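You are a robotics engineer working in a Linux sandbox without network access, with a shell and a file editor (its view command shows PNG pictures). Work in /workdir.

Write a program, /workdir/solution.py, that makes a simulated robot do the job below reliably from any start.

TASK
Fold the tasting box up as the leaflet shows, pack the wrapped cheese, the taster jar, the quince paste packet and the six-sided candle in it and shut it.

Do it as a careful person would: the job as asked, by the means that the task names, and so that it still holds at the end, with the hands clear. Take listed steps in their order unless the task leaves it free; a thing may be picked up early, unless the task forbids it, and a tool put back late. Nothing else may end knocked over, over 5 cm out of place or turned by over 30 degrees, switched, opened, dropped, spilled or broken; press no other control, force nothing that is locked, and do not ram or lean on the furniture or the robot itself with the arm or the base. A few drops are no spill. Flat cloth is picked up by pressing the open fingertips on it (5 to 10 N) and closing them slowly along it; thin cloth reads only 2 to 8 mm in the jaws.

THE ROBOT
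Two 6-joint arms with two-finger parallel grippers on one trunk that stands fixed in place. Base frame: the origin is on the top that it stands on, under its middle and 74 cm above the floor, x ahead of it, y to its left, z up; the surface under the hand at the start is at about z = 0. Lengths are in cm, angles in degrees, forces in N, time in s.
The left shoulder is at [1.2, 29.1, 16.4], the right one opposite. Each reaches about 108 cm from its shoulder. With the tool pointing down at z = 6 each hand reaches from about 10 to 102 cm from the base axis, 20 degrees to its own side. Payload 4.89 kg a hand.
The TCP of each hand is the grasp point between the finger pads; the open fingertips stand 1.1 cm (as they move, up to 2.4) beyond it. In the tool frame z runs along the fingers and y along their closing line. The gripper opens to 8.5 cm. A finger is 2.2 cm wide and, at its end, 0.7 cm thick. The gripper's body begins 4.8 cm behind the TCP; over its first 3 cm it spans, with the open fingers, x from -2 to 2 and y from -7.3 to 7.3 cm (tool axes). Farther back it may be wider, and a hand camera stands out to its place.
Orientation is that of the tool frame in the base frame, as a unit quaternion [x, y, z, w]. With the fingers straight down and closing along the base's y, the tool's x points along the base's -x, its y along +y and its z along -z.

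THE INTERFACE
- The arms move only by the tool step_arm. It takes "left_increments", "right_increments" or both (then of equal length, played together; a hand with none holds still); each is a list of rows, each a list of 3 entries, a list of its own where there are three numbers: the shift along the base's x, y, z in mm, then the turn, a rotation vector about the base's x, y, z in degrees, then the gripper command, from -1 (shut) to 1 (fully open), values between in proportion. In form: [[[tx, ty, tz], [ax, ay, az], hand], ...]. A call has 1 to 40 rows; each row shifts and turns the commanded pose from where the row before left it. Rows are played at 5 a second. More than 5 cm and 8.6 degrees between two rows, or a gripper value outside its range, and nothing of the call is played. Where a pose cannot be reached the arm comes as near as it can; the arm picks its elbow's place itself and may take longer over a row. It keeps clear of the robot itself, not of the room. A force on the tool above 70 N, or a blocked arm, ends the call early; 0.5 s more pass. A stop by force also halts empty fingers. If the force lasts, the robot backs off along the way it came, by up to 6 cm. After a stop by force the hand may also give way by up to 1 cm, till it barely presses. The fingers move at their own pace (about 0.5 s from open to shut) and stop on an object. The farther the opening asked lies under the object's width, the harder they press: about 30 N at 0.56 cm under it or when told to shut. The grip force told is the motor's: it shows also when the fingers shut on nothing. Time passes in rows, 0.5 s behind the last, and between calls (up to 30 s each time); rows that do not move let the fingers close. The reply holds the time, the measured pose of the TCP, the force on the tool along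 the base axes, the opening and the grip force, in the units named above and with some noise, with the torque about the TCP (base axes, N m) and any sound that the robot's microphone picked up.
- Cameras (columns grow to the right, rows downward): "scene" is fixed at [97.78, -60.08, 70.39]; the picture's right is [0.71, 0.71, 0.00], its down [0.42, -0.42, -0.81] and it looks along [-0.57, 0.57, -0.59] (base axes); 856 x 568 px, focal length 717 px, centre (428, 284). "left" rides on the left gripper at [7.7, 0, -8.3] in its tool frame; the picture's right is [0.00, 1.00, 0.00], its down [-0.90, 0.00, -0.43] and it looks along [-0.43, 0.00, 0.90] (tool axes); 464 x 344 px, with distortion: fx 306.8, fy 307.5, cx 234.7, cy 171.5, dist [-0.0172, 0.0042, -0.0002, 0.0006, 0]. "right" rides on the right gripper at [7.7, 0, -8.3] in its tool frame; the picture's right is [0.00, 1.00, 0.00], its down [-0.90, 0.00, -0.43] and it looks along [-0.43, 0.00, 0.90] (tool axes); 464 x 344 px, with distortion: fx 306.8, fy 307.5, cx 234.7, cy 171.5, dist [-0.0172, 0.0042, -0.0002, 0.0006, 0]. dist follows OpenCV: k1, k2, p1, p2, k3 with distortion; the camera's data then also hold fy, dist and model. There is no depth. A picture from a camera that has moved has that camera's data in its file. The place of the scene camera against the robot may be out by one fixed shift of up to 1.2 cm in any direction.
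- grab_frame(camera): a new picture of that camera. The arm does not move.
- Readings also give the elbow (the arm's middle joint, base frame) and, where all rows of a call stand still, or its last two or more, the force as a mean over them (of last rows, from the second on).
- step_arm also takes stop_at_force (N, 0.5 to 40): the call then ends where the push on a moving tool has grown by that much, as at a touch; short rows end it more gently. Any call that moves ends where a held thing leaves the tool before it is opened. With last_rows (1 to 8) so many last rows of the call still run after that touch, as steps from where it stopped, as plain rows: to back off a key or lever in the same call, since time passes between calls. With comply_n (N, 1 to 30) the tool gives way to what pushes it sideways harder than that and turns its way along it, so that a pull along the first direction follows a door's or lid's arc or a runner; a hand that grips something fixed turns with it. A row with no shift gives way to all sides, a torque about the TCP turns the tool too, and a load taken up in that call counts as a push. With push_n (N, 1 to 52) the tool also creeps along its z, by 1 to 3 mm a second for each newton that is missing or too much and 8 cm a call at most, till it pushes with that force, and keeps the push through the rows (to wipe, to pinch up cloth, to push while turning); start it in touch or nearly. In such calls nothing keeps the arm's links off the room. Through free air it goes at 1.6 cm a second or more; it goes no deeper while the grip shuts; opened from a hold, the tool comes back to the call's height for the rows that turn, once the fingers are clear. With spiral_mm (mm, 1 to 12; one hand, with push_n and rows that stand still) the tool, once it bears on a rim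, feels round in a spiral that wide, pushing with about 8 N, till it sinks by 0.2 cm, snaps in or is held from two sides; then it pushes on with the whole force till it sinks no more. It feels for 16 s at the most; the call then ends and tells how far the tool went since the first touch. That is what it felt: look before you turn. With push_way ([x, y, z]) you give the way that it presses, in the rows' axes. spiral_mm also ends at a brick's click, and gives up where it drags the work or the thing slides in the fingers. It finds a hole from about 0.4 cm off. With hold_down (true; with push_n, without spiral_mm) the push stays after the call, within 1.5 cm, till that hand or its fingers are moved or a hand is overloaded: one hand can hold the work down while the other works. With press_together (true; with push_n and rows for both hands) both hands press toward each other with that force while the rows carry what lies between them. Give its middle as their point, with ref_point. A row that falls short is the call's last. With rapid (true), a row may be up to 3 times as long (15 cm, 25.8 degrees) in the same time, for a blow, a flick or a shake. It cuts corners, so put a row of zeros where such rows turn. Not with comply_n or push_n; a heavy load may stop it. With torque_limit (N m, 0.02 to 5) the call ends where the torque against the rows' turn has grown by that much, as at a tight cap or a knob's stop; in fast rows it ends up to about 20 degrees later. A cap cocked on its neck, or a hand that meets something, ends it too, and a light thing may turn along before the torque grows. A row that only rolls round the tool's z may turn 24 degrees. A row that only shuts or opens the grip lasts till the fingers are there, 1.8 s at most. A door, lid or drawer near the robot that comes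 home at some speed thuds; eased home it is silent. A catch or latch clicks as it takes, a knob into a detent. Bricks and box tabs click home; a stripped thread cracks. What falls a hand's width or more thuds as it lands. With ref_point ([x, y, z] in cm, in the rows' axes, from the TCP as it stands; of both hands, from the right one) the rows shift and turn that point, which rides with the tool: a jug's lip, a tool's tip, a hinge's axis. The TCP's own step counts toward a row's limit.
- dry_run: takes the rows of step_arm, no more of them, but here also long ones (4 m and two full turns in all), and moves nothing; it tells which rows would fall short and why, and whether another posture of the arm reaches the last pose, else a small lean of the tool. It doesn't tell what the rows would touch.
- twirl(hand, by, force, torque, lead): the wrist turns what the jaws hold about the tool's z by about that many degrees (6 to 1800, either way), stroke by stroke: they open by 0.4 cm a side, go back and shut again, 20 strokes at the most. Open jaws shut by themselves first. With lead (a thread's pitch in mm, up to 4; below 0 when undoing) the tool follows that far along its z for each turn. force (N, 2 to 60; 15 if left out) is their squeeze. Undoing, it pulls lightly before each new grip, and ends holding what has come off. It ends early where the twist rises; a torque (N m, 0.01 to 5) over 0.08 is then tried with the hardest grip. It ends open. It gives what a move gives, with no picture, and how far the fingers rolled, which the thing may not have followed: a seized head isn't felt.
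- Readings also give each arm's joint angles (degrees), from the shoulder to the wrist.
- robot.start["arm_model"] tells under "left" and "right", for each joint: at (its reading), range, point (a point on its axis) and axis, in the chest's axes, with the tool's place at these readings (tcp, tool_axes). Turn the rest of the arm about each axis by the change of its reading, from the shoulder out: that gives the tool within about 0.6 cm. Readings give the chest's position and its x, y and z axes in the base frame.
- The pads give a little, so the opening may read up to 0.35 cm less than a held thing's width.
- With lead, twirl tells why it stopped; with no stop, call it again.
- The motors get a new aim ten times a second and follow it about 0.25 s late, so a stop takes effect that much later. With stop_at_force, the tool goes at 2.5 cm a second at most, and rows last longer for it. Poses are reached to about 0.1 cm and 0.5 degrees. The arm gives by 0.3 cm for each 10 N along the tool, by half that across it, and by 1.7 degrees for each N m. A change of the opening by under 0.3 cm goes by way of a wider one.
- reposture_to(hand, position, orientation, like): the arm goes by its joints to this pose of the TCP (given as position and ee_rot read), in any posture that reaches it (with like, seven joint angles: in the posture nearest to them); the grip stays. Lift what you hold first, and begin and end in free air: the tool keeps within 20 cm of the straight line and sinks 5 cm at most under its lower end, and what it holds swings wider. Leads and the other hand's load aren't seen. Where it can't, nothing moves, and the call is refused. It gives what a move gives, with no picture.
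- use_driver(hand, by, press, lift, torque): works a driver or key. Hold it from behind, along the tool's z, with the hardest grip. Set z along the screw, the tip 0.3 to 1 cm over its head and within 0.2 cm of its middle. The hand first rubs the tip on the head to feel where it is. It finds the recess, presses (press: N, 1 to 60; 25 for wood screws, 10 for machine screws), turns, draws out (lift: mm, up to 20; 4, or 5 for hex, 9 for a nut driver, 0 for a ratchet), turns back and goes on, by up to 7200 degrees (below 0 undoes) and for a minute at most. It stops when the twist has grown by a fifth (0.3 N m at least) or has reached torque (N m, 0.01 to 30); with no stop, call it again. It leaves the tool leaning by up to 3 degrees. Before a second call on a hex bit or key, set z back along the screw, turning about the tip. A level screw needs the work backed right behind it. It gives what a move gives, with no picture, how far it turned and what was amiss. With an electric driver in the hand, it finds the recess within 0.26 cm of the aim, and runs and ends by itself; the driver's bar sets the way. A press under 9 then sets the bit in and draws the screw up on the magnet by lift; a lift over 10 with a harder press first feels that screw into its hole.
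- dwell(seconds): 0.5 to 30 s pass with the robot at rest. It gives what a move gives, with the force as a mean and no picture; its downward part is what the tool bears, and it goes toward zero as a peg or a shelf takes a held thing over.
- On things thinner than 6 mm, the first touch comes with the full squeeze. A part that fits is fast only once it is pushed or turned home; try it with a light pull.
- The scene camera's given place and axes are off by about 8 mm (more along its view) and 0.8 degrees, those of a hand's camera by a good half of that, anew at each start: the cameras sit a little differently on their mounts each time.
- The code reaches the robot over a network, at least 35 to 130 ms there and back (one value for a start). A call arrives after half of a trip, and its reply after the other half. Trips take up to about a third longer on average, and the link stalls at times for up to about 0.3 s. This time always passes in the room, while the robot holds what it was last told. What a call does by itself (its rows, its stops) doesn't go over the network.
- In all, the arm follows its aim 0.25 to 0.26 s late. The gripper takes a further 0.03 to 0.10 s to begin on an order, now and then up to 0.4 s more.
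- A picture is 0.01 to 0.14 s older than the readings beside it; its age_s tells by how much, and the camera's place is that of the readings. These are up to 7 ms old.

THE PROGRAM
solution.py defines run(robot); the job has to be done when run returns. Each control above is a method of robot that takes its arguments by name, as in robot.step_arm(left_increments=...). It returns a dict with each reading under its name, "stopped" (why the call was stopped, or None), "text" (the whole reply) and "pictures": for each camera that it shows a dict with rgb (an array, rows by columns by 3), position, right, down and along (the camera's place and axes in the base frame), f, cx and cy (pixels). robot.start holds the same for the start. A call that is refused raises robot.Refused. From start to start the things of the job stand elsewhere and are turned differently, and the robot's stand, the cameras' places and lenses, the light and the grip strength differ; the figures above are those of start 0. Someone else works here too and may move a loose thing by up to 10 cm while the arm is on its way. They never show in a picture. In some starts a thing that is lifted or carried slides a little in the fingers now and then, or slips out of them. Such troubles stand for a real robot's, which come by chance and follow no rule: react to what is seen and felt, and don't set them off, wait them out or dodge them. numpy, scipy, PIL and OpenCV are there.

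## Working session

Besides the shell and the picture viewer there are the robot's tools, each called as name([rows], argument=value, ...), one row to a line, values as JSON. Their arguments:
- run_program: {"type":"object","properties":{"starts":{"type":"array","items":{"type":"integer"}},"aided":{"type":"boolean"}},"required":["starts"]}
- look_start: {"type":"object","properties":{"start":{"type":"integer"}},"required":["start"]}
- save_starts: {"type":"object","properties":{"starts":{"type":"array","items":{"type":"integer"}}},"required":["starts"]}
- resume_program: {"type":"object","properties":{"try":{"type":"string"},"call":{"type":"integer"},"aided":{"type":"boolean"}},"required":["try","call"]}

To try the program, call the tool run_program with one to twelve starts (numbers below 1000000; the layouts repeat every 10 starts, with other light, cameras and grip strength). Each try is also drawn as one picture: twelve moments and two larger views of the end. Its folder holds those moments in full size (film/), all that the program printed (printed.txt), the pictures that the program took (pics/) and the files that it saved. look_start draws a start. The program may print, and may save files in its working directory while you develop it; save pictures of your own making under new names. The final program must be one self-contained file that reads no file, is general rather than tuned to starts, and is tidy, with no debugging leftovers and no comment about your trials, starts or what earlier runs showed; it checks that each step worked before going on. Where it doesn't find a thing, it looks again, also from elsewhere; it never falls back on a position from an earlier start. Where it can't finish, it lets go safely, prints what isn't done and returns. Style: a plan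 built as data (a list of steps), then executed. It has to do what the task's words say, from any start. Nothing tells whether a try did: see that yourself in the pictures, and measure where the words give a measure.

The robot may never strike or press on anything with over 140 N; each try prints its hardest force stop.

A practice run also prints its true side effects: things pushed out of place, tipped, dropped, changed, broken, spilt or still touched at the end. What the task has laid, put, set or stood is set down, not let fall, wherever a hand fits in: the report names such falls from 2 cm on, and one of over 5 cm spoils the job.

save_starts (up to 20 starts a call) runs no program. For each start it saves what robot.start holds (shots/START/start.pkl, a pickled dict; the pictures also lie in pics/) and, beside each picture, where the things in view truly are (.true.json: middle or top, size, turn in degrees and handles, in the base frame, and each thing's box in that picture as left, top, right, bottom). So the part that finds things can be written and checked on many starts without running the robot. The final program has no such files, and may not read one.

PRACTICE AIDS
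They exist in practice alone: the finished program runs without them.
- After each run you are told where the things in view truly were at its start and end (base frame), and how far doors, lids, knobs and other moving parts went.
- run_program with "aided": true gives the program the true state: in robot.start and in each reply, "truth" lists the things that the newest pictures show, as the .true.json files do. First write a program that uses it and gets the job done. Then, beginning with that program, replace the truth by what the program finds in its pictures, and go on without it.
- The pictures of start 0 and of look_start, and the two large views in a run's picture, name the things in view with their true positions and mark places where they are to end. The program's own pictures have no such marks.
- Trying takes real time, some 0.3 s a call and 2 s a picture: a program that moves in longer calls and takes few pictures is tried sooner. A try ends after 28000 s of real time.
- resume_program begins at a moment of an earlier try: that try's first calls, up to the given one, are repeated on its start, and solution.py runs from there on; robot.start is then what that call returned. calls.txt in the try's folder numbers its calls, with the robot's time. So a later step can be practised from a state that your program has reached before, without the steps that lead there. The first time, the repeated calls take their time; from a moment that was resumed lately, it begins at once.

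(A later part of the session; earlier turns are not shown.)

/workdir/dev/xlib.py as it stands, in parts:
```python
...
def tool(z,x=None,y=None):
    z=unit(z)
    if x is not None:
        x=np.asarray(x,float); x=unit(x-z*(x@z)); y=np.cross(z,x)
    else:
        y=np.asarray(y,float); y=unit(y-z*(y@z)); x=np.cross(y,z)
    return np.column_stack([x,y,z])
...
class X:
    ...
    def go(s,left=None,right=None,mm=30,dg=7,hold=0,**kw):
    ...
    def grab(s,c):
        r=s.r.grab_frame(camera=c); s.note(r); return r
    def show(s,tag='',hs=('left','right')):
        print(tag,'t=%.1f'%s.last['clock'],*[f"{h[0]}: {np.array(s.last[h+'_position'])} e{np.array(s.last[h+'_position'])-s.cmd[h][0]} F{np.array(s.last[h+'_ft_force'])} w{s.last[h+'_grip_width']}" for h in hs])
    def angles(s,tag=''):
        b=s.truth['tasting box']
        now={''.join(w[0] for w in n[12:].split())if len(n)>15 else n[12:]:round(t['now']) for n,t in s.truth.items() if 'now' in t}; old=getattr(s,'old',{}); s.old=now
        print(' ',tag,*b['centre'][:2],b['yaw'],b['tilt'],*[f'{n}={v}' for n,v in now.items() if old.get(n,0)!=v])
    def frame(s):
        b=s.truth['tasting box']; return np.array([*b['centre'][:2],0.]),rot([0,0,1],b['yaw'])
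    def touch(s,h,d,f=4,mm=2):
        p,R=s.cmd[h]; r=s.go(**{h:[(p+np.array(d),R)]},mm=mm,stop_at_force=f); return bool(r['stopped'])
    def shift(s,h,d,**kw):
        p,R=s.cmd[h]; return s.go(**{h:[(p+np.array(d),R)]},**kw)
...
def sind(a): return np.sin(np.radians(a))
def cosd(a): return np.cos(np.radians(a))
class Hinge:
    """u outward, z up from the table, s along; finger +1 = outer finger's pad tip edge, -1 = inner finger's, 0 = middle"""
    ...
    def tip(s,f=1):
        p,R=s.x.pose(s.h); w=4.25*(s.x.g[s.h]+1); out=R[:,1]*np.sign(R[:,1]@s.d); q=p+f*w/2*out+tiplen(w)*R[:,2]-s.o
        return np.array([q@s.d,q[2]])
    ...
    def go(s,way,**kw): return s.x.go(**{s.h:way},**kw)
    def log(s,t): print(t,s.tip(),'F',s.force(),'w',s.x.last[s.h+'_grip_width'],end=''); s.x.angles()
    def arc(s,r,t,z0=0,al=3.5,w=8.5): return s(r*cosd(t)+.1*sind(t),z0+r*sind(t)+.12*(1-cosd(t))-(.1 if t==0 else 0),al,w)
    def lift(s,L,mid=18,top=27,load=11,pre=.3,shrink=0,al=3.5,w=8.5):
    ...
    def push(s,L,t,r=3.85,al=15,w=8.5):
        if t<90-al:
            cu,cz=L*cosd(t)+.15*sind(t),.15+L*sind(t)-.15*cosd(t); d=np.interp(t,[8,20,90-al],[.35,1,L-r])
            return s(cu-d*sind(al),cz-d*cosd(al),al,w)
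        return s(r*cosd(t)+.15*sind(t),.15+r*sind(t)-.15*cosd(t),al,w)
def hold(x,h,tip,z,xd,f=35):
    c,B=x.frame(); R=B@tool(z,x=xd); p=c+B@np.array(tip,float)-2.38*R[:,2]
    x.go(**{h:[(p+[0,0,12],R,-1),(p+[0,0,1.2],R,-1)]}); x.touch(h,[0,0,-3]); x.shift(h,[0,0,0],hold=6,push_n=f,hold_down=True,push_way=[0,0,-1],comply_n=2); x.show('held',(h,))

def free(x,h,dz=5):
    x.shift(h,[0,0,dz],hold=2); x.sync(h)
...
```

```bash
cd /workdir
cat > dev/ops.py <<'EOF'
def wall(x,h,sg,y,cam,top=164):
    H=Hinge(x,h,[9.12*sg,y],[sg,0],cam)
    r,z0=H.lift(5.3,load=15,pre=.5); r+=.1
    H.go([H.arc(r,0,z0)],mm=5,hold=2)
    H.go([H.arc(r,t,z0) for t in range(3,31,3)]+[H.arc(np.interp(t,[30,70],[r,4.2]),t,z0,al=np.interp(t,[30,60],[3.5,15])) for t in range(33,71,4)]+[H.push(5.3,t,4.2) for t in range(75,top+1,5)],hold=1)
    c=top
    for k in range(4):
        H.go([H.push(5.3,c,4.2)],hold=2); u,z=H.tip(); a=np.degrees(np.arctan2(z-.15,u))+2; H.log(f'over {c:.0f} {a:.1f}')
        if a>top-1.5: break
        c+=top-a
    H.go([H.push(5.3,t,4.2) for t in range(top,60,-10)]+[H(3,8,5)],hold=1); H.log('rest')
def ears(x,h,end):
    for sg in (1,-1):
        H=Hinge(x,h,[9.12*sg,9.3*end],[sg,0],[0,end])
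        def ear(p,r=3.4,w=6.5):
            h=1.1*abs(sind(p))+.5*abs(cosd(p))+.15
            return H(-r*sind(p)+h*cosd(p)+.45,2.3,0,w,-1,along=r*cosd(p)+h*sind(p))
        a=ear(-70); H.go([(a[0]+[0,0,7],a[1],a[2]),a],hold=1)
        H.go([ear(p) for p in range(-70,151,10)],hold=1); H.log('ear')
        H.go([H(.15,2.3,0,2.6,1,along=-3.4)],hold=2,mm=8); H.log('support')
        H.go([H(1.5,2.3,0,6.5,1,along=-3.4)],hold=2); H.go([H(1.5,9,0,6.5,1,along=-3.4)],hold=1); H.log('ear rest')
def front_up(x,h):
    H=Hinge(x,h,[0,-9.7],[0,-1],[-1,0]); r=9.5
    S=lambda t,a,dz=0: H(r*cosd(t),r*sind(t)+dz,0,0,0,along=-a-1.1)
    H.go([S(0,9.3,9),S(0,9.3,.5)],hold=1); x.touch(h,[0,0,-1.5],f=3); z0=H.tip(0)[1]
    a=8.4; H.go([S(0,9.2,z0)])
    for k in range(6):
        H.go([S(0,a,z0-.05)],hold=3,mm=4); F=-np.array(x.last[h+'_ft_force'])@H.cam; H.log(f'pre {z0:.2f} a={a:.2f} P={F:.1f}')
        if F>7: break
        a-=min(.3,(9-F)/30)
    H.go([S(t,a,z0) for t in range(3,70,3)],hold=1); H.log(f"69 P={-np.array(x.last[h+'_ft_force'])@H.cam:.1f}")
    H.go([S(69,10),H(14,6,10,0,0,along=-10),H(13.5,3,35,0,0)],hold=1); H.log('rest')
    H.go([H(8.5*cosd(t)+.7*sind(t),8.5*sind(t)-.7*cosd(t)+.15,40,np.interp(t,[30,60],[0,4.1]),-1) for t in range(25,91,5)],hold=1); H.log('up')
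def front_roll(x,h):
    H=Hinge(x,h,[0,-9.7],[0,-1],[-1,0])
    def roll(p,r=3.4):
        hu,hz=np.interp(p,[0,90,180],[0,-.2,-.62]),5.45
        iu,iz=hu-r*sind(p)+.15*cosd(p),hz+r*cosd(p)+.15*sind(p); al=np.interp(p,[60,90,135,170],[40,25,10,0])
        return H(iu,iz,al,4.1 if p<60 else (.17-iu)/cosd(al),-1)
    for p0,p1 in ((0,45),(45,90),(90,120),(120,150),(150,170),(170,180)):
        H.go([roll(p) for p in range(p0+5,p1+1,5)],hold=2); H.log(f'roll {p1}')
        if p1 in (90,150): x.grab('scene')
    H.go([H(-.3,2.05,0,0,0)],hold=4); H.log('squeeze')
    H.go([H(-.3,2.05,0,4,0)],hold=3); H.log('open')
    H.go([H(-.3,14,0,4,0)],hold=1); H.log('away'); x.grab('scene'); x.grab(h)
EOF
cat > dev/e18.py <<'EOF'
def run(robot):
    x=X(robot); x.grab('scene')
    hold(x,'left',[0,1,.3],[0,-.67,-.74],[-1,0,0],f=48)
    for sg in (-1,1): wall(x,'right',sg,-4.5,[0,-1])
    x.grab('scene'); ears(x,'right',-1); x.grab('scene')
    front_up(x,'right'); x.grab('scene'); front_roll(x,'right')
EOF
cat dev/xlib.py dev/ops.py dev/e18.py > solution.py
```

```text
(no output)
```

resume_program(try="019_start5", call=8, aided=true)

```text
start 5: the program ran to its end; ended at 141 s after 62 calls; force stops 0; side effects: tasting box is still touched; picture: runs/023_start5/film.png
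truly, at the start (base frame, cm): tasting box middle [48.5, -5.1, 0.2], turned 3.0 degrees; wrapped cheese middle [56.2, -30.7, 1.4], turned 122.0 degrees; tasting box inside top [48.5, -4.9, 0.3], turned 3.0 degrees; taster jar middle [33.1, -33.2, 1.6], turned -99.0 degrees; quince paste packet middle [25.3, -18.0, 1.2], turned -149.0 degrees; six-sided candle middle [61.3, 30.1, 1.3], turned 149.0 degrees; tasting box right front ear middle [61.0, -16.6, 0.2], turned to -0.0 degrees (shut 90.0, open 0.0); tasting box inner wall middle [49.6, -23.3, 0.2], turned to -0.0 degrees (shut 90.0, open 0.0); tasting box wall top middle [49.4, -20.4, 0.2], turned to -0.0 degrees (shut 90.0, open 0.0); tasting box front wall middle [49.2, -17.4, 0.2], turned to -0.0 degrees (shut 90.0, open 0.0); tasting box right lid wing middle [57.8, 20.0, 0.2], turned to 0.0 degrees (shut 90.0, open 0.0); tasting box lid middle [47.1, 19.0, 0.2], turned to 0.0 degrees (shut 90.0, open 0.0); tasting box right back ear middle [59.6, 7.8, 0.2], turned to 0.0 degrees (shut 90.0, open 0.0); tasting box back wall middle [47.8, 7.2, 0.2], turned to -0.0 degrees (shut 90.0, open 0.0); tasting box right side middle [60.3, -4.4, 0.2], turned to 0.0 degrees (shut 90.0, open 0.0); tasting box lid flap middle [46.4, 30.3, 0.2], turned to 0.0 degrees (shut 90.0, open 0.0)
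truly, at the end (base frame, cm): tasting box middle [47.3, -4.4, 0.1], turned 2.0 degrees; wrapped cheese middle [56.2, -30.7, 1.4], turned 122.0 degrees; tasting box inside top [47.3, -4.2, 0.3], turned 2.0 degrees; taster jar middle [33.1, -33.2, 1.6], turned -99.0 degrees; quince paste packet middle [27.1, -20.9, 1.2], turned -149.0 degrees; six-sided candle middle [61.3, 30.1, 1.3], turned 149.0 degrees; tasting box back wall middle [46.9, 7.9, 0.2], turned to 0.4 degrees (shut 90.0, open 0.0); tasting box right side middle [56.8, -4.1, 2.8], turned to 82.1 degrees (shut 90.0, open 0.0); tasting box left side middle [37.8, -4.7, 2.8], turned to 82.3 degrees (shut 90.0, open 0.0); tasting box right front ear middle [54.2, -13.8, 3.2], turned to 84.9 degrees (shut 90.0, open 0.0); tasting box left front ear middle [41.0, -14.2, 3.2], turned to 84.0 degrees (shut 90.0, open 0.0); tasting box right back ear middle [58.1, 7.7, 2.5], turned to -35.0 degrees (shut 90.0, open 0.0); tasting box left back ear middle [35.7, 6.9, 2.5], turned to -36.0 degrees (shut 90.0, open 0.0); tasting box front wall middle [47.7, -16.7, 0.5], turned to 7.7 degrees (shut 90.0, open 0.0); tasting box wall top middle [47.8, -19.7, 0.9], turned to 0.2 degrees (shut 90.0, open 0.0); tasting box inner wall middle [47.9, -22.6, 1.4], turned to 0.6 degrees (shut 90.0, open 0.0)
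truly, parts that move: tasting box right front ear turns from 90 (shut) to 0 (open) degrees: -0 at the start, -75 to 152.7 on the way, 84.9 at the end; tasting box inner wall turns from 90 (shut) to 0 (open) degrees: -0 at the start, -0 to 0.6 on the way, 0.6 at the end; tasting box wall top turns from 90 (shut) to 0 (open) degrees: -0 at the start, -0 to 0.3 on the way, 0.2 at the end; tasting box front wall turns from 90 (shut) to 0 (open) degrees: -0 at the start, -0 to 7.7 on the way, 7.7 at the end; tasting box right lid wing turns from 90 (shut) to 0 (open) degrees: 0 at the start, 0 to 0.2 on the way, 0.2 at the end; tasting box lid turns from 90 (shut) to 0 (open) degrees: 0 at the start, -0.3 to 0 on the way, -0.3 at the end; tasting box right back ear turns from 90 (shut) to 0 (open) degrees: 0 at the start, -75 to 0.1 on the way, -35 at the end; tasting box back wall turns from 90 (shut) to 0 (open) degrees: -0 at the start, -0 to 0.4 on the way, 0.4 at the end
held t=20.0 l: [47.31 -1.62  2.29] e[ 0.02  0.07 -0.09] F[-3.4 -1.4 48.1] w0.0
pre z0=0.04 r=4.80 [5.25 0.01] F [15.8  4.9] w 8.55   47.4 -4.4 2.0 0
mid [5.04 1.33] F [10.83 -2.8 ] w 8.55   47.4 -4.4 2.0 0 ls=15
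lifted [4.75 2.05] F [13.55  0.4 ] w 8.55   47.4 -4.4 2.0 0 ls=23
free [5.9  0.04] F [-0.3  1.7] w 8.51   47.4 -4.4 2.0 0 ls=5
over 164 157.5 [-3.82  1.9 ] F [ 6.58 10.2 ] w 8.55   47.4 -4.4 2.0 0 ls=156 lfe=-59
over 171 162.7 [-3.87  1.5 ] F [ 8.03 13.7 ] w 8.62   47.4 -4.4 2.0 0 ls=160 lfe=-75
rest [3.02 7.95] F [0.11 0.1 ] w 8.53   47.4 -4.4 2.0 0 ls=86 lfe=-36
pre z0=0.01 r=4.80 [5.27 0.07] F [13.65  0.1 ] w 8.56   47.4 -4.4 2.0 0 rs=1
mid [5.   1.53] F [13.15 -0.6 ] w 8.56   47.4 -4.4 2.0 0 rs=16
lifted [4.71 2.25] F [10.15 -0.6 ] w 8.56   47.4 -4.4 2.0 0 rs=25
free [5.86 0.03] F [-0.31  1.6 ] w 8.51   47.4 -4.4 2.0 0 rs=7
over 164 151.1 [-3.39  2.18] F [ 8.42 12.3 ] w 8.66   47.4 -4.4 2.0 0 rbe=-34 rfe=-34 rs=149
over 177 164.3 [-3.61  1.3 ] F [ 7.65 15.1 ] w 8.66   47.4 -4.4 2.0 0 rbe=-75 rfe=-75 rs=160
rest [3.01 7.91] F [-0.4  1.3] w 8.52   47.4 -4.4 2.0 0 rbe=-35 rfe=-35 rs=85
ear [4.24 2.23] F [-0.31  1.  ] w 6.53   47.4 -4.4 2.0 0 rfe=146 lbe=-36
support [0.15 2.21] F [0.91 0.1 ] w 2.65   47.4 -4.4 2.0 0 rfe=153 rs=89
ear rest [1.55 8.97] F [ 0.11 -0.2 ] w 6.56   47.4 -4.4 2.0 0 rfe=85 rs=82
ear [4.33 2.27] F [-0.07  0.2 ] w 6.58   47.4 -4.4 2.0 0
support [0.2  2.16] F [ 1.31 -0.5 ] w 2.69   47.4 -4.4 2.0 0 ls=89
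ear rest [1.54 8.77] F [-0.89  0.2 ] w 6.55   47.4 -4.4 2.0 0 ls=82
pre 0.01 a=8.40 P=5.9 [9.47 0.02] F [-0.39  0.3 ] w 0.01   47.4 -4.4 2.0 0 lfe=84
pre 0.01 a=8.30 P=9.6 [9.48 0.  ] F [0.53 0.1 ] w 0.01   47.3 -4.4 2.0 0
69 P=-0.4 [3.37 8.83] F [-1.01 -0.3 ] w 0.01   47.3 -4.4 2.0 0 iw=1 fw=8
rest [13.45  3.06] F [ 0.58 -0.9 ] w 0.01   47.3 -4.4 2.0 0
up [3.78 5.97] F [0.1 0. ] w 4.16   47.3 -4.4 2.0 0
roll 45 [0.76 5.28] F [-0.14 -0.2 ] w 4.16   47.3 -4.4 2.0 0
roll 90 [0.17 3.77] F [-0.3  0.2] w 4.22   47.3 -4.4 2.0 0
roll 120 [0.15 2.91] F [-0.4 -0.2] w 3.69   47.3 -4.4 2.0 0
roll 150 [0.14 2.29] F [-0.22 -0.5 ] w 2.52   47.3 -4.4 2.0 0
roll 170 [0.12 2.11] F [0.37 0.1 ] w 1.49   47.3 -4.4 2.0 0
roll 180 [0.09 2.05] F [0.3 0.1] w 0.99   47.3 -4.4 2.0 0
squeeze [-0.41  2.01] F [-0.42 -0.4 ] w 0.0   47.3 -4.4 2.0 0
open [1.63 2.02] F [ 0.08 -0.3 ] w 4.0   47.3 -4.4 2.0 0
away [ 1.65 13.93] F [0.97 0.9 ] w 4.0   47.3 -4.4 2.0 0
```

```bash
cd /workdir; head -22 $(ls -d runs/* | tail -1)/printed.txt | cut -c1-150
```

```text
held t=20.0 l: [47.31 -1.62  2.29] e[ 0.02  0.07 -0.09] F[-3.4 -1.4 48.1] w0.0
pre z0=0.04 r=4.80 [5.25 0.01] F [15.8  4.9] w 8.55   47.4 -4.4 2.0 0
mid [5.04 1.33] F [10.83 -2.8 ] w 8.55   47.4 -4.4 2.0 0 ls=15
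lifted [4.75 2.05] F [13.55  0.4 ] w 8.55   47.4 -4.4 2.0 0 ls=23
free [5.9  0.04] F [-0.3  1.7] w 8.51   47.4 -4.4 2.0 0 ls=5
over 164 157.5 [-3.82  1.9 ] F [ 6.58 10.2 ] w 8.55   47.4 -4.4 2.0 0 ls=156 lfe=-59
over 171 162.7 [-3.87  1.5 ] F [ 8.03 13.7 ] w 8.62   47.4 -4.4 2.0 0 ls=160 lfe=-75
rest [3.02 7.95] F [0.11 0.1 ] w 8.53   47.4 -4.4 2.0 0 ls=86 lfe=-36
pre z0=0.01 r=4.80 [5.27 0.07] F [13.65  0.1 ] w 8.56   47.4 -4.4 2.0 0 rs=1
mid [5.   1.53] F [13.15 -0.6 ] w 8.56   47.4 -4.4 2.0 0 rs=16
lifted [4.71 2.25] F [10.15 -0.6 ] w 8.56   47.4 -4.4 2.0 0 rs=25
free [5.86 0.03] F [-0.31  1.6 ] w 8.51   47.4 -4.4 2.0 0 rs=7
over 164 151.1 [-3.39  2.18] F [ 8.42 12.3 ] w 8.66   47.4 -4.4 2.0 0 rbe=-34 rfe=-34 rs=149
over 177 164.3 [-3.61  1.3 ] F [ 7.65 15.1 ] w 8.66   47.4 -4.4 2.0 0 rbe=-75 rfe=-75 rs=160
rest [3.01 7.91] F [-0.4  1.3] w 8.52   47.4 -4.4 2.0 0 rbe=-35 rfe=-35 rs=85
ear [4.24 2.23] F [-0.31  1.  ] w 6.53   47.4 -4.4 2.0 0 rfe=146 lbe=-36
support [0.15 2.21] F [0.91 0.1 ] w 2.65   47.4 -4.4 2.0 0 rfe=153 rs=89
ear rest [1.55 8.97] F [ 0.11 -0.2 ] w 6.56   47.4 -4.4 2.0 0 rfe=85 rs=82
ear [4.33 2.27] F [-0.07  0.2 ] w 6.58   47.4 -4.4 2.0 0
support [0.2  2.16] F [ 1.31 -0.5 ] w 2.69   47.4 -4.4 2.0 0 ls=89
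ear rest [1.54 8.77] F [-0.89  0.2 ] w 6.55   47.4 -4.4 2.0 0 ls=82
pre 0.01 a=8.40 P=5.9 [9.47 0.02] F [-0.39  0.3 ] w 0.01   47.4 -4.4 2.0 0 lfe=84
```

```bash
cd /workdir
python - <<'EOF'
s=open('dev/ops.py').read()
a=s.index("    H.go([S(t,a,z0) for t in range(3,70,3)]"); b=s.index("def front_roll")
s=s[:a]+'''    H.go([S(t,a,z0) for t in range(3,22,3)],hold=1); H.log(f"21 P={-np.array(x.last[h+'_ft_force'])@H.cam:.1f}")
    H.go([S(t,a,z0) for t in range(24,37,3)]+[S(36,10),H(14,6,10,0,0,along=-10)],hold=1); H.log('rest')
def front_push(x,h):
    H=Hinge(x,h,[0,-9.7],[0,-1],[-1,0])
    H.go([H(12.5,6,45),H(12,.55,45)],hold=1); H.go([H(10,.55,45)],mm=4,stop_at_force=8); H.log('under')
    H.go([H(np.interp(t,[0,60],[10,8.3])*cosd(t)+.15*sind(t),.55*cosd(t)+np.interp(t,[0,60],[10,8.3])*sind(t),np.interp(t,[20,70],[45,20])) for t in range(5,93,4)],hold=1); H.log('up')
    H.go([H(4,9,25),H(10,11,30),H(11,6,40,4.1)],hold=1); H.log('out')
    H.go([H(8,7.3,40,4.1,-1),H(2,8.6,40,4.1,-1)],mm=8,hold=1); H.log('in')
'''+s[b:]
open('dev/ops.py','w').write(s)
EOF
cat > dev/e19.py <<'EOF'
def run(robot):
    x=X(robot); x.grab('scene'); front_push(x,'right'); front_roll(x,'right')
EOF
cat dev/xlib.py dev/ops.py dev/e19.py > solution.py; grep grab runs/023_start5/calls.txt
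```

```text
2 1.7 s grab_frame
8 13.1 s grab_frame
9 13.2 s grab_frame
37 74.5 s grab_frame
48 99.6 s grab_frame
57 121.0 s grab_frame
60 126.6 s grab_frame
63 131.6 s grab_frame
69 140.7 s grab_frame
70 140.8 s grab_frame
```

resume_program(try="023_start5", call=70, aided=true)

```text
start 5: the program ran to its end; ended at 174 s after 19 calls; force stops 0; side effects: tasting box is still touched; picture: runs/024_start5/film.png
truly, at the start (base frame, cm): tasting box middle [48.5, -5.1, 0.2], turned 3.0 degrees; wrapped cheese middle [56.2, -30.7, 1.4], turned 122.0 degrees; tasting box inside top [48.5, -4.9, 0.3], turned 3.0 degrees; taster jar middle [33.1, -33.2, 1.6], turned -99.0 degrees; quince paste packet middle [25.3, -18.0, 1.2], turned -149.0 degrees; six-sided candle middle [61.3, 30.1, 1.3], turned 149.0 degrees; tasting box right front ear middle [61.0, -16.6, 0.2], turned to -0.0 degrees (shut 90.0, open 0.0); tasting box inner wall middle [49.6, -23.3, 0.2], turned to -0.0 degrees (shut 90.0, open 0.0); tasting box wall top middle [49.4, -20.4, 0.2], turned to -0.0 degrees (shut 90.0, open 0.0); tasting box front wall middle [49.2, -17.4, 0.2], turned to -0.0 degrees (shut 90.0, open 0.0); tasting box right lid wing middle [57.8, 20.0, 0.2], turned to 0.0 degrees (shut 90.0, open 0.0); tasting box lid middle [47.1, 19.0, 0.2], turned to 0.0 degrees (shut 90.0, open 0.0); tasting box right back ear middle [59.6, 7.8, 0.2], turned to 0.0 degrees (shut 90.0, open 0.0); tasting box back wall middle [47.8, 7.2, 0.2], turned to -0.0 degrees (shut 90.0, open 0.0); tasting box right side middle [60.3, -4.4, 0.2], turned to 0.0 degrees (shut 90.0, open 0.0); tasting box lid flap middle [46.4, 30.3, 0.2], turned to 0.0 degrees (shut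 90.0, open 0.0)
truly, at the end (base frame, cm): tasting box middle [47.4, -4.4, 0.1], turned 2.0 degrees; wrapped cheese middle [56.2, -30.7, 1.4], turned 122.0 degrees; tasting box inside top [47.3, -4.2, 0.3], turned 2.0 degrees; taster jar middle [33.1, -33.2, 1.6], turned -99.0 degrees; quince paste packet middle [27.1, -20.9, 1.2], turned -149.0 degrees; six-sided candle middle [61.3, 30.1, 1.3], turned 149.0 degrees; tasting box back wall middle [46.9, 7.9, 0.2], turned to 0.3 degrees (shut 90.0, open 0.0); tasting box right side middle [56.9, -4.1, 2.8], turned to 82.1 degrees (shut 90.0, open 0.0); tasting box left side middle [37.8, -4.7, 2.8], turned to 82.3 degrees (shut 90.0, open 0.0); tasting box inner wall middle [47.8, -18.7, 7.3], turned to 11.3 degrees (shut 90.0, open 0.0); tasting box wall top middle [47.8, -17.6, 4.6], turned to 8.1 degrees (shut 90.0, open 0.0); tasting box right front ear middle [54.3, -13.7, 3.2], turned to 84.9 degrees (shut 90.0, open 0.0); tasting box left front ear middle [41.1, -14.2, 3.2], turned to 84.0 degrees (shut 90.0, open 0.0); tasting box front wall middle [47.7, -15.7, 2.2], turned to 50.5 degrees (shut 90.0, open 0.0); tasting box right back ear middle [58.1, 7.7, 2.5], turned to -34.9 degrees (shut 90.0, open 0.0); tasting box left back ear middle [35.8, 6.9, 2.5], turned to -36.0 degrees (shut 90.0, open 0.0)
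truly, parts that move: tasting box right front ear turns from 90 (shut) to 0 (open) degrees: -0 at the start, -75 to 152.7 on the way, 84.9 at the end; tasting box inner wall turns from 90 (shut) to 0 (open) degrees: -0 at the start, -0 to 28.7 on the way, 11.3 at the end; tasting box wall top turns from 90 (shut) to 0 (open) degrees: -0 at the start, -1.8 to 22.5 on the way, 8.1 at the end; tasting box front wall turns from 90 (shut) to 0 (open) degrees: -0 at the start, -0 to 91.7 on the way, 50.5 at the end; tasting box right lid wing turns from 90 (shut) to 0 (open) degrees: 0 at the start, 0 to 0.2 on the way, 0.2 at the end; tasting box lid turns from 90 (shut) to 0 (open) degrees: 0 at the start, 0 to 0 on the way, -0 at the end; tasting box right back ear turns from 90 (shut) to 0 (open) degrees: 0 at the start, -75 to 0.1 on the way, -34.9 at the end; tasting box back wall turns from 90 (shut) to 0 (open) degrees: -0 at the start, -0 to 0.4 on the way, 0.3 at the end
under [10.01  0.61] F [0.13 0.5 ] w 8.45   47.3 -4.4 2.0 0 rs=82 ls=82 rfe=85 lfe=84 rbe=-35 lbe=-36 fw=8 iw=1
up [0.38 8.48] F [1.65 1.7 ] w 8.5   47.3 -4.4 2.0 0 rfe=88 lfe=88 fw=84 wt=6 iw=5
out [11.1   6.08] F [-0.38  0.1 ] w 4.16   47.3 -4.4 2.0 0 rfe=85 lfe=84 fw=39 wt=1 iw=1
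in [5.19 6.1 ] F [-0.21 -0.4 ] w 4.16   47.3 -4.4 2.0 0 fw=49
roll 45 [0.81 5.42] F [2.64 0.8 ] w 4.16   47.3 -4.4 2.0 0 rfe=88 lfe=88 fw=81
roll 90 [0.23 3.93] F [2.63 0.5 ] w 4.29   47.3 -4.4 2.0 0 rfe=89 lfe=89 fw=86
roll 120 [0.26 3.71] F [ 1.36 18.4 ] w 3.72   47.3 -4.4 2.0 0 fw=87 wt=4 iw=4
roll 150 [0.34 3.71] F [ 3.8 33.8] w 2.56   47.3 -4.4 2.0 0 fw=85 wt=8 iw=9
roll 170 [0.11 3.77] F [ 0.67 40.3 ] w 1.6   47.3 -4.4 2.0 0 fw=89 wt=6 iw=8
roll 180 [0.1  3.82] F [ 1.75 42.  ] w 1.02   47.3 -4.4 2.0 0 wt=4 iw=6
squeeze [-0.2   3.93] F [ 8.5 52.1] w 0.37   47.4 -4.4 2.0 0 rfe=101 lfe=102 fw=92 wt=-2
open [1.96 3.16] F [ 7.42 26.1 ] w 4.21   47.4 -4.4 2.0 0 rfe=85 lfe=85 fw=68 wt=22 iw=29
away [ 1.69 14.13] F [-0.41  0.4 ] w 4.0   47.4 -4.4 2.0 0 lfe=84 fw=50 wt=8 iw=11
```

```bash
cd /workdir; python - <<'EOF'
s=open('dev/ops.py').read()
s=s.replace('''    H.go([H(8,7.3,40,4.1,-1),H(2,8.6,40,4.1,-1)],mm=8,hold=1); H.log('in')
def front_roll(x,h):
    H=Hinge(x,h,[0,-9.7],[0,-1],[-1,0])
''','''def front_roll(x,h):
    H=Hinge(x,h,[0,-9.7],[0,-1],[-1,0])
    H.go([H(13,7,40,4.1,-1),H(12,3.6,40,4.1,-1)]+[H(8.7*cosd(t)+.7*sind(t),8.7*sind(t),40,4.1,-1) for t in range(25,91,5)],hold=1); H.log('in')
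''')
open('dev/ops.py','w').write(s)
EOF
cat > dev/e19.py <<'EOF'
def run(robot):
    x=X(robot); x.grab('scene'); front_roll(x,'right')
EOF
cat dev/xlib.py dev/ops.py dev/e19.py > solution.py; sed -n 70,78p runs/024_start5/calls.txt
```

```text
70 140.8 s grab_frame
71 140.9 s grab_frame
72 143.5 s step_arm
73 145.1 s step_arm
74 150.3 s step_arm
75 152.7 s step_arm
76 155.5 s step_arm
77 158.3 s step_arm
78 161.1 s step_arm
```

resume_program(try="024_start5", call=75, aided=true)

```text
start 5: the program ran to its end; ended at 177 s after 15 calls; force stops 0; side effects: tasting box is still touched; picture: runs/025_start5/film.png
truly, at the start (base frame, cm): tasting box middle [48.5, -5.1, 0.2], turned 3.0 degrees; wrapped cheese middle [56.2, -30.7, 1.4], turned 122.0 degrees; tasting box inside top [48.5, -4.9, 0.3], turned 3.0 degrees; taster jar middle [33.1, -33.2, 1.6], turned -99.0 degrees; quince paste packet middle [25.3, -18.0, 1.2], turned -149.0 degrees; six-sided candle middle [61.3, 30.1, 1.3], turned 149.0 degrees; tasting box right front ear middle [61.0, -16.6, 0.2], turned to -0.0 degrees (shut 90.0, open 0.0); tasting box inner wall middle [49.6, -23.3, 0.2], turned to -0.0 degrees (shut 90.0, open 0.0); tasting box wall top middle [49.4, -20.4, 0.2], turned to -0.0 degrees (shut 90.0, open 0.0); tasting box front wall middle [49.2, -17.4, 0.2], turned to -0.0 degrees (shut 90.0, open 0.0); tasting box right lid wing middle [57.8, 20.0, 0.2], turned to 0.0 degrees (shut 90.0, open 0.0); tasting box lid middle [47.1, 19.0, 0.2], turned to 0.0 degrees (shut 90.0, open 0.0); tasting box right back ear middle [59.6, 7.8, 0.2], turned to 0.0 degrees (shut 90.0, open 0.0); tasting box back wall middle [47.8, 7.2, 0.2], turned to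 -0.0 degrees (shut 90.0, open 0.0); tasting box right side middle [60.3, -4.4, 0.2], turned to 0.0 degrees (shut 90.0, open 0.0); tasting box lid flap middle [46.4, 30.3, 0.2], turned to 0.0 degrees (shut 90.0, open 0.0)
truly, at the end (base frame, cm): tasting box middle [47.3, -4.4, 0.1], turned 2.0 degrees; wrapped cheese middle [56.2, -30.7, 1.4], turned 122.0 degrees; tasting box inside top [47.3, -4.2, 0.3], turned 2.0 degrees; taster jar middle [33.1, -33.2, 1.6], turned -99.0 degrees; quince paste packet middle [27.1, -20.9, 1.2], turned -149.0 degrees; six-sided candle middle [61.3, 30.1, 1.3], turned 149.0 degrees; tasting box right side middle [56.7, -4.1, 2.8], turned to 85.3 degrees (shut 90.0, open 0.0); tasting box back wall middle [46.9, 7.9, 0.2], turned to 0.4 degrees (shut 90.0, open 0.0); tasting box left side middle [38.0, -4.7, 2.8], turned to 86.8 degrees (shut 90.0, open 0.0); tasting box inner wall middle [47.7, -15.1, 6.3], turned to 67.4 degrees (shut 90.0, open 0.0); tasting box wall top middle [47.8, -17.4, 4.7], turned to 30.6 degrees (shut 90.0, open 0.0); tasting box right front ear middle [54.1, -13.8, 3.0], turned to 84.9 degrees (shut 90.0, open 0.0); tasting box left front ear middle [41.3, -14.2, 3.0], turned to 84.9 degrees (shut 90.0, open 0.0); tasting box front wall middle [47.7, -15.7, 2.3], turned to 52.1 degrees (shut 90.0, open 0.0); tasting box right back ear middle [58.0, 7.7, 2.6], turned to -34.9 degrees (shut 90.0, open 0.0); tasting box left back ear middle [36.0, 6.9, 2.7], turned to -36.0 degrees (shut 90.0, open 0.0)
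truly, parts that move: tasting box right front ear turns from 90 (shut) to 0 (open) degrees: -0 at the start, -0 to 107.2 on the way, 84.9 at the end; tasting box inner wall turns from 90 (shut) to 0 (open) degrees: -0 at the start, -0 to 120.5 on the way, 67.4 at the end; tasting box wall top turns from 90 (shut) to 0 (open) degrees: -0 at the start, -0 to 58.9 on the way, 30.6 at the end; tasting box front wall turns from 90 (shut) to 0 (open) degrees: -0 at the start, -0 to 92.3 on the way, 52.1 at the end; tasting box right lid wing turns from 90 (shut) to 0 (open) degrees: 0 at the start, 0 to 0 on the way, 0 at the end; tasting box lid turns from 90 (shut) to 0 (open) degrees: 0 at the start, 0 to 0 on the way, 0 at the end; tasting box right back ear turns from 90 (shut) to 0 (open) degrees: 0 at the start, -35 to 0 on the way, -34.9 at the end; tasting box back wall turns from 90 (shut) to 0 (open) degrees: -0 at the start, -0 to 0.4 on the way, 0.4 at the end
in [3.79 6.09] F [ 1.78 -0.1 ] w 4.17   47.3 -4.4 2.0 0 iw=4 wt=4 rs=82 ls=82 fw=86 rfe=89 lfe=89 rbe=-35 lbe=-36
roll 45 [0.74 5.51] F [2.48 3.1 ] w 4.18   47.3 -4.4 2.0 0 iw=12 wt=28 fw=92 rfe=107 lfe=107
roll 90 [0.14 4.26] F [3.16 9.8 ] w 4.28   47.3 -4.4 2.0 0 iw=28 wt=56 rfe=106 lfe=106
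roll 120 [-0.04  4.02] F [-0.02 28.4 ] w 3.89   47.3 -4.4 2.0 0 iw=81 wt=27 rs=83 ls=84 fw=91 rfe=99 lfe=100
roll 150 [0.08 2.72] F [1.08 9.8 ] w 2.57   47.3 -4.4 2.0 0 iw=98 wt=50 rs=86 ls=86 fw=90 rfe=91 lfe=91
roll 170 [0.05 2.43] F [0.83 6.1 ] w 1.59   47.3 -4.4 2.0 0 iw=111 wt=56 rs=87 ls=87 rfe=90 lfe=90
roll 180 [0.04 2.33] F [1.19 6.1 ] w 1.03   47.3 -4.4 2.0 0 iw=120 wt=57 rs=88 ls=88
squeeze [-0.37  2.33] F [1.03 8.1 ] w 0.93   47.3 -4.4 2.0 0 wt=59
open [1.6  2.17] F [-1.63  2.1 ] w 3.98   47.3 -4.4 2.0 0 iw=107 wt=47 fw=88
away [ 1.6  14.02] F [1.2 0.4] w 3.98   47.3 -4.4 2.0 0 iw=67 wt=31 rs=85 ls=87 fw=52 rfe=85 lfe=85
```

```bash
cd /workdir
cat > dev/e20.py <<'EOF'
def run(robot):
    x=X(robot); x.g['right']=-1; x.grab('scene')
    H=Hinge(x,'right',[0,-9.7],[0,-1],[-1,0])
    for z in (1.8,1.3,.8):
        H.go([H(-.3,z,0,0,0)],hold=2,mm=2); H.log(f'down {z}')
    free(x,'left'); c,B=x.frame()
    R=B@tool([-.45,-.45,-.77],x=[1,-1,0]); P=lambda z:(c+B@[6,-9.25,z]-2.38*R[:,2],R,-1)
    x.go(left=[P(9),P(6.6)],hold=1); x.show(); x.touch('left',[0,0,-1.5],f=5); x.show(); x.angles()
    for f in (12,25,40):
        x.shift('left',[0,0,0],hold=4,push_n=f,push_way=[0,0,-1]); x.show(f'press {f}'); x.angles()
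    x.grab('scene'); free(x,'left'); x.angles()
    H.go([H(-.3,.8,0,4,0)],hold=3); H.log('open')
    H.go([H(-.3,14,0,4,0)],hold=1); H.log('away'); x.grab('scene'); x.grab('right')
EOF
cat dev/xlib.py dev/ops.py dev/e20.py > solution.py; sed -n 76,92p runs/025_start5/calls.txt | tr '\n' ';'
```

```text
76 152.8 s grab_frame;77 157.4 s step_arm;78 160.2 s step_arm;79 163.0 s step_arm;80 163.1 s grab_frame;81 165.8 s step_arm;82 168.0 s step_arm;83 168.1 s grab_frame;84 170.4 s step_arm;85 171.8 s step_arm;86 173.6 s step_arm;87 175.0 s step_arm;88 176.6 s step_arm;89 176.6 s grab_frame;90 176.7 s grab_frame;
```

resume_program(try="025_start5", call=86, aided=true)

```text
start 5: the program ran to its end; ended at 195 s after 16 calls; force stops 0; side effects: none; picture: runs/026_start5/film.png
truly, at the start (base frame, cm): tasting box middle [48.5, -5.1, 0.2], turned 3.0 degrees; wrapped cheese middle [56.2, -30.7, 1.4], turned 122.0 degrees; tasting box inside top [48.5, -4.9, 0.3], turned 3.0 degrees; taster jar middle [33.1, -33.2, 1.6], turned -99.0 degrees; quince paste packet middle [25.3, -18.0, 1.2], turned -149.0 degrees; six-sided candle middle [61.3, 30.1, 1.3], turned 149.0 degrees; tasting box right front ear middle [61.0, -16.6, 0.2], turned to -0.0 degrees (shut 90.0, open 0.0); tasting box inner wall middle [49.6, -23.3, 0.2], turned to -0.0 degrees (shut 90.0, open 0.0); tasting box wall top middle [49.4, -20.4, 0.2], turned to -0.0 degrees (shut 90.0, open 0.0); tasting box front wall middle [49.2, -17.4, 0.2], turned to -0.0 degrees (shut 90.0, open 0.0); tasting box right lid wing middle [57.8, 20.0, 0.2], turned to 0.0 degrees (shut 90.0, open 0.0); tasting box lid middle [47.1, 19.0, 0.2], turned to 0.0 degrees (shut 90.0, open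 0.0); tasting box right back ear middle [59.6, 7.8, 0.2], turned to 0.0 degrees (shut 90.0, open 0.0); tasting box back wall middle [47.8, 7.2, 0.2], turned to -0.0 degrees (shut 90.0, open 0.0); tasting box right side middle [60.3, -4.4, 0.2], turned to 0.0 degrees (shut 90.0, open 0.0); tasting box lid flap middle [46.4, 30.3, 0.2], turned to 0.0 degrees (shut 90.0, open 0.0)
truly, at the end (base frame, cm): tasting box middle [47.4, -5.4, 0.2], turned 2.0 degrees; wrapped cheese middle [56.2, -30.7, 1.4], turned 122.0 degrees; tasting box inside top [47.4, -5.2, 0.3], turned 2.0 degrees; quince paste packet middle [27.1, -20.9, 1.2], turned -149.0 degrees; six-sided candle middle [61.3, 30.1, 1.3], turned 149.0 degrees; tasting box right side middle [56.7, -5.1, 2.8], turned to 85.4 degrees (shut 90.0, open 0.0); tasting box right front ear middle [54.1, -14.7, 3.0], turned to 85.0 degrees (shut 90.0, open 0.0); tasting box inner wall middle [47.7, -15.9, 6.0], turned to 70.2 degrees (shut 90.0, open 0.0); tasting box front wall middle [47.8, -16.7, 2.3], turned to 52.1 degrees (shut 90.0, open 0.0); tasting box wall top middle [47.8, -18.3, 4.7], turned to 35.1 degrees (shut 90.0, open 0.0); tasting box left front ear middle [41.3, -15.2, 3.0], turned to 84.9 degrees (shut 90.0, open 0.0); tasting box left side middle [38.1, -5.7, 2.8], turned to 86.8 degrees (shut 90.0, open 0.0); tasting box back wall middle [46.9, 6.9, 0.2], turned to 0.0 degrees (shut 90.0, open 0.0); tasting box right back ear middle [57.8, 6.8, 2.7], turned to -30.2 degrees (shut 90.0, open 0.0); tasting box left back ear middle [35.9, 5.9, 2.7], turned to -35.7 degrees (shut 90.0, open 0.0); tasting box lid middle [46.5, 18.7, 0.2], turned to -0.0 degrees (shut 90.0, open 0.0)
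truly, parts that move: tasting box right front ear turns from 90 (shut) to 0 (open) degrees: -0 at the start, -0 to 107.2 on the way, 85 at the end; tasting box inner wall turns from 90 (shut) to 0 (open) degrees: -0 at the start, -0 to 120.5 on the way, 70.2 at the end; tasting box wall top turns from 90 (shut) to 0 (open) degrees: -0 at the start, -0 to 62.5 on the way, 35.1 at the end; tasting box front wall turns from 90 (shut) to 0 (open) degrees: -0 at the start, -0 to 92.3 on the way, 52.1 at the end; tasting box right lid wing turns from 90 (shut) to 0 (open) degrees: 0 at the start, 0 to 1.3 on the way, 1.3 at the end; tasting box lid turns from 90 (shut) to 0 (open) degrees: 0 at the start, -0.1 to 0 on the way, -0 at the end; tasting box right back ear turns from 90 (shut) to 0 (open) degrees: 0 at the start, -34.9 to 0 on the way, -30.2 at the end; tasting box back wall turns from 90 (shut) to 0 (open) degrees: -0 at the start, -0.3 to 0.4 on the way, 0 at the end
down 1.8 [-0.36  2.32] F [ 0.6 18.2] w 0.89   47.3 -4.4 2.0 0 wt=60 iw=120 fw=90 rfe=90 lfe=90 rs=88 ls=88 rbe=-35 lbe=-36
down 1.3 [-0.36  2.31] F [ 2.28 33.  ] w 0.89   47.3 -4.4 2.0 0
down 0.8 [-0.37  2.3 ] F [ 4.73 43.9 ] w 0.89   47.3 -4.4 2.0 0 iw=119
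TEXT ['left hand out of reach, approached as far as the arm can: row 11 (row 11: the arm would meet the other arm; short by 0.6 cm and 6.0 degrees)']
 t=182.6 l: [50.84 -6.85  8.09] e[-3.91  5.48 -0.34] F[ 0.2  0.  -0.3] w0.0 r: [ 47.65 -13.72   4.67] e[0.02 0.07 1.49] F[-7.5 -4.1 45.2] w0.89
 t=184.8 l: [50.83 -6.87  6.55] e[-3.92  5.46 -0.38] F[-0.6  0.7 -0.1] w0.0 r: [ 47.66 -13.71   4.66] e[0.03 0.08 1.48] F[-7.1 -3.5 44. ] w0.89
   47.4 -4.4 2.0 0 wt=62 iw=118
press 12 t=186.4 l: [50.78 -6.87  4.28] e[-3.97  5.46 -2.65] F[-0.4  1.2 -0.5] w0.0 r: [ 47.68 -13.69   4.65] e[0.05 0.1  1.47] F[-7.2 -4.8 45.2] w0.89
   47.4 -4.4 2.0 0
press 25 t=188.0 l: [50.79 -6.83  2.86] e[-3.96  5.5  -4.07] F[-6.9  2.7 22.8] w0.0 r: [ 47.69 -13.68   4.65] e[0.06 0.11 1.47] F[-6.5 -3.1 42.4] w0.89
   47.4 -4.4 2.0 0
press 40 t=189.6 l: [50.81 -6.82  2.84] e[-3.94  5.51 -4.09] F[-11.6   4.8  39.9] w0.0 r: [ 47.71 -13.68   4.64] e[0.08 0.11 1.46] F[-6.2 -3.  42.1] w0.89
   47.4 -4.4 2.0 0 iw=117
   47.4 -4.4 2.0 0
open [1.67 0.44] F [ 0.32 -0.5 ] w 4.04   47.4 -5.7 2.0 0 wt=46 iw=96 fw=87 rfe=89 lfe=89
away [ 1.58 13.71] F [-1.99 -3.6 ] w 4.02   47.4 -5.4 2.0 0 wt=35 iw=70 fw=52 rfe=85 lfe=85 rs=85 ls=87 rbe=-30 rlw=1
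```

```bash
cd /workdir
cat > dev/e21.py <<'EOF'
def dry(x,h,p,R):
    p0,R0=x.cmd[h]; up=np.array([0,0,14.])
    rv=Rot.from_matrix(R@R0.T).as_rotvec(degrees=True)
    r=x.r.dry_run(**{h+'_increments':[[list((p+up-p0)*10),list(rv),-1],[[0,0,-140.],[0,0,0],-1]]})
    return r['text']
def run(robot):
    x=X(robot); x.g['right']=-1; x.grab('scene'); free(x,'left',14); c,B=x.frame(); first=True
    for name,z,xd in (('y45 cam+x',[0,-.7,-.7],[1,0,0]),('y45 cam-x',[0,-.7,-.7],[-1,0,0]),('y45 camdown',[0,-.7,-.7],[0,1,0]),('y30x20 cam+x',[-.3,-.48,-.82],[1,0,0]),('y30x20 cam-x',[-.3,-.48,-.82],[-1,0,0]),('y30x20 camdown',[-.3,-.48,-.82],[.3,.48,0]),('vert cam+y',[0,0,-1],[0,1,0])):
        R=B@tool(z,x=xd); out=[]
        for dx in (4,7,10,13,16):
            t=dry(x,'left',c+B@[dx,-9.25,5.6]-2.38*R[:,2],R)
            if first: print(t); first=False
            m=re.search(r'row \d+: ([^;]*); short by ([\d.]+)',t); out.append(f'{dx}:{m.group(1)[-9:]} {m.group(2)}' if m else f'{dx}:ok')
        print(name,out)
EOF
cat dev/xlib.py dev/ops.py dev/e21.py > solution.py
```

```text
(no output)
```

resume_program(try="025_start5", call=86, aided=true)

```text
start 5: the program ran to its end; ended at 179 s after 37 calls; force stops 0; side effects: tasting box front is still touched; tasting box inner is still touched; picture: runs/027_start5/film.png
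truly, at the start (base frame, cm): tasting box middle [48.5, -5.1, 0.2], turned 3.0 degrees; wrapped cheese middle [56.2, -30.7, 1.4], turned 122.0 degrees; tasting box inside top [48.5, -4.9, 0.3], turned 3.0 degrees; taster jar middle [33.1, -33.2, 1.6], turned -99.0 degrees; quince paste packet middle [25.3, -18.0, 1.2], turned -149.0 degrees; six-sided candle middle [61.3, 30.1, 1.3], turned 149.0 degrees; tasting box right front ear middle [61.0, -16.6, 0.2], turned to -0.0 degrees (shut 90.0, open 0.0); tasting box inner wall middle [49.6, -23.3, 0.2], turned to -0.0 degrees (shut 90.0, open 0.0); tasting box wall top middle [49.4, -20.4, 0.2], turned to -0.0 degrees (shut 90.0, open 0.0); tasting box front wall middle [49.2, -17.4, 0.2], turned to -0.0 degrees (shut 90.0, open 0.0); tasting box right lid wing middle [57.8, 20.0, 0.2], turned to 0.0 degrees (shut 90.0, open 0.0); tasting box lid middle [47.1, 19.0, 0.2], turned to 0.0 degrees (shut 90.0, open 0.0); tasting box right back ear middle [59.6, 7.8, 0.2], turned to 0.0 degrees (shut 90.0, open 0.0); tasting box back wall middle [47.8, 7.2, 0.2], turned to -0.0 degrees (shut 90.0, open 0.0); tasting box right side middle [60.3, -4.4, 0.2], turned to 0.0 degrees (shut 90.0, open 0.0); tasting box lid flap middle [46.4, 30.3, 0.2], turned to 0.0 degrees (shut 90.0, open 0.0)
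truly, at the end (base frame, cm): tasting box middle [47.3, -4.3, 0.2], turned 2.0 degrees; wrapped cheese middle [56.2, -30.7, 1.4], turned 122.0 degrees; tasting box inside top [47.3, -4.2, 0.3], turned 2.0 degrees; taster jar middle [33.1, -33.2, 1.6], turned -99.0 degrees; six-sided candle middle [61.3, 30.1, 1.3], turned 149.0 degrees; tasting box wall top middle [47.6, -13.7, 5.6], turned to 59.7 degrees (shut 90.0, open 0.0); tasting box inner wall middle [47.6, -13.4, 3.2], turned to 119.8 degrees (shut 90.0, open 0.0); tasting box front wall middle [47.6, -14.0, 2.8], turned to 90.5 degrees (shut 90.0, open 0.0); tasting box left front ear middle [41.3, -13.9, 2.9], turned to 90.0 degrees (shut 90.0, open 0.0); tasting box right front ear middle [53.9, -13.5, 2.9], turned to 90.0 degrees (shut 90.0, open 0.0); tasting box left side middle [38.0, -4.6, 2.9], turned to 87.9 degrees (shut 90.0, open 0.0); tasting box right side middle [56.5, -4.1, 2.9], turned to 87.9 degrees (shut 90.0, open 0.0); tasting box back wall middle [46.9, 8.0, 0.2], turned to -0.5 degrees (shut 90.0, open 0.0); tasting box left back ear middle [36.0, 7.0, 2.8], turned to -36.0 degrees (shut 90.0, open 0.0); tasting box right back ear middle [57.8, 7.7, 2.8], turned to -34.9 degrees (shut 90.0, open 0.0); tasting box lid middle [46.5, 19.8, 0.2], turned to 0.1 degrees (shut 90.0, open 0.0)
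truly, parts that move: tasting box right front ear turns from 90 (shut) to 0 (open) degrees: -0 at the start, -0 to 90 on the way, 90 at the end; tasting box inner wall turns from 90 (shut) to 0 (open) degrees: -0 at the start, -0 to 120.5 on the way, 119.8 at the end; tasting box wall top turns from 90 (shut) to 0 (open) degrees: -0 at the start, -0 to 59.7 on the way, 59.7 at the end; tasting box front wall turns from 90 (shut) to 0 (open) degrees: -0 at the start, -0 to 90.5 on the way, 90.5 at the end; tasting box right lid wing turns from 90 (shut) to 0 (open) degrees: 0 at the start, 0 to 0 on the way, 0 at the end; tasting box lid turns from 90 (shut) to 0 (open) degrees: 0 at the start, 0 to 0.1 on the way, 0.1 at the end; tasting box right back ear turns from 90 (shut) to 0 (open) degrees: 0 at the start, -34.9 to 0 on the way, -34.9 at the end; tasting box back wall turns from 90 (shut) to 0 (open) degrees: -0 at the start, -0.5 to 0.4 on the way, -0.5 at the end
left hand would fall short: row 1, 2 (row 1: joint 6 at its end (1 is at the shoulder); short by 2.8 cm and 38.0 degrees; another posture of the arm reaches the last pose)
y45 cam+x ['4:shoulder) 2.8', '7:shoulder) 3.0', '10:shoulder) 3.2', '13:shoulder) 3.5', '16:shoulder) 3.8']
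y45 cam-x ['4:other arm 2.8', '7:ok', '10:ok', '13:ok', '16:ok']
y45 camdown ['4:other arm 2.3', '7:ok', '10:ok', '13:ok', '16:ok']
y30x20 cam+x ['4:ok', '7:ok', '10:ok', '13:ok', '16:ok']
y30x20 cam-x ['4:other arm 3.6', '7:ok', '10:ok', '13:ok', '16:ok']
y30x20 camdown ['4:other arm 0.5', '7:ok', '10:ok', '13:ok', '16:ok']
vert cam+y ['4:other arm 7.7', '7:other arm 8.2', '10:other arm 7.9', '13:ok', '16:ok']
```

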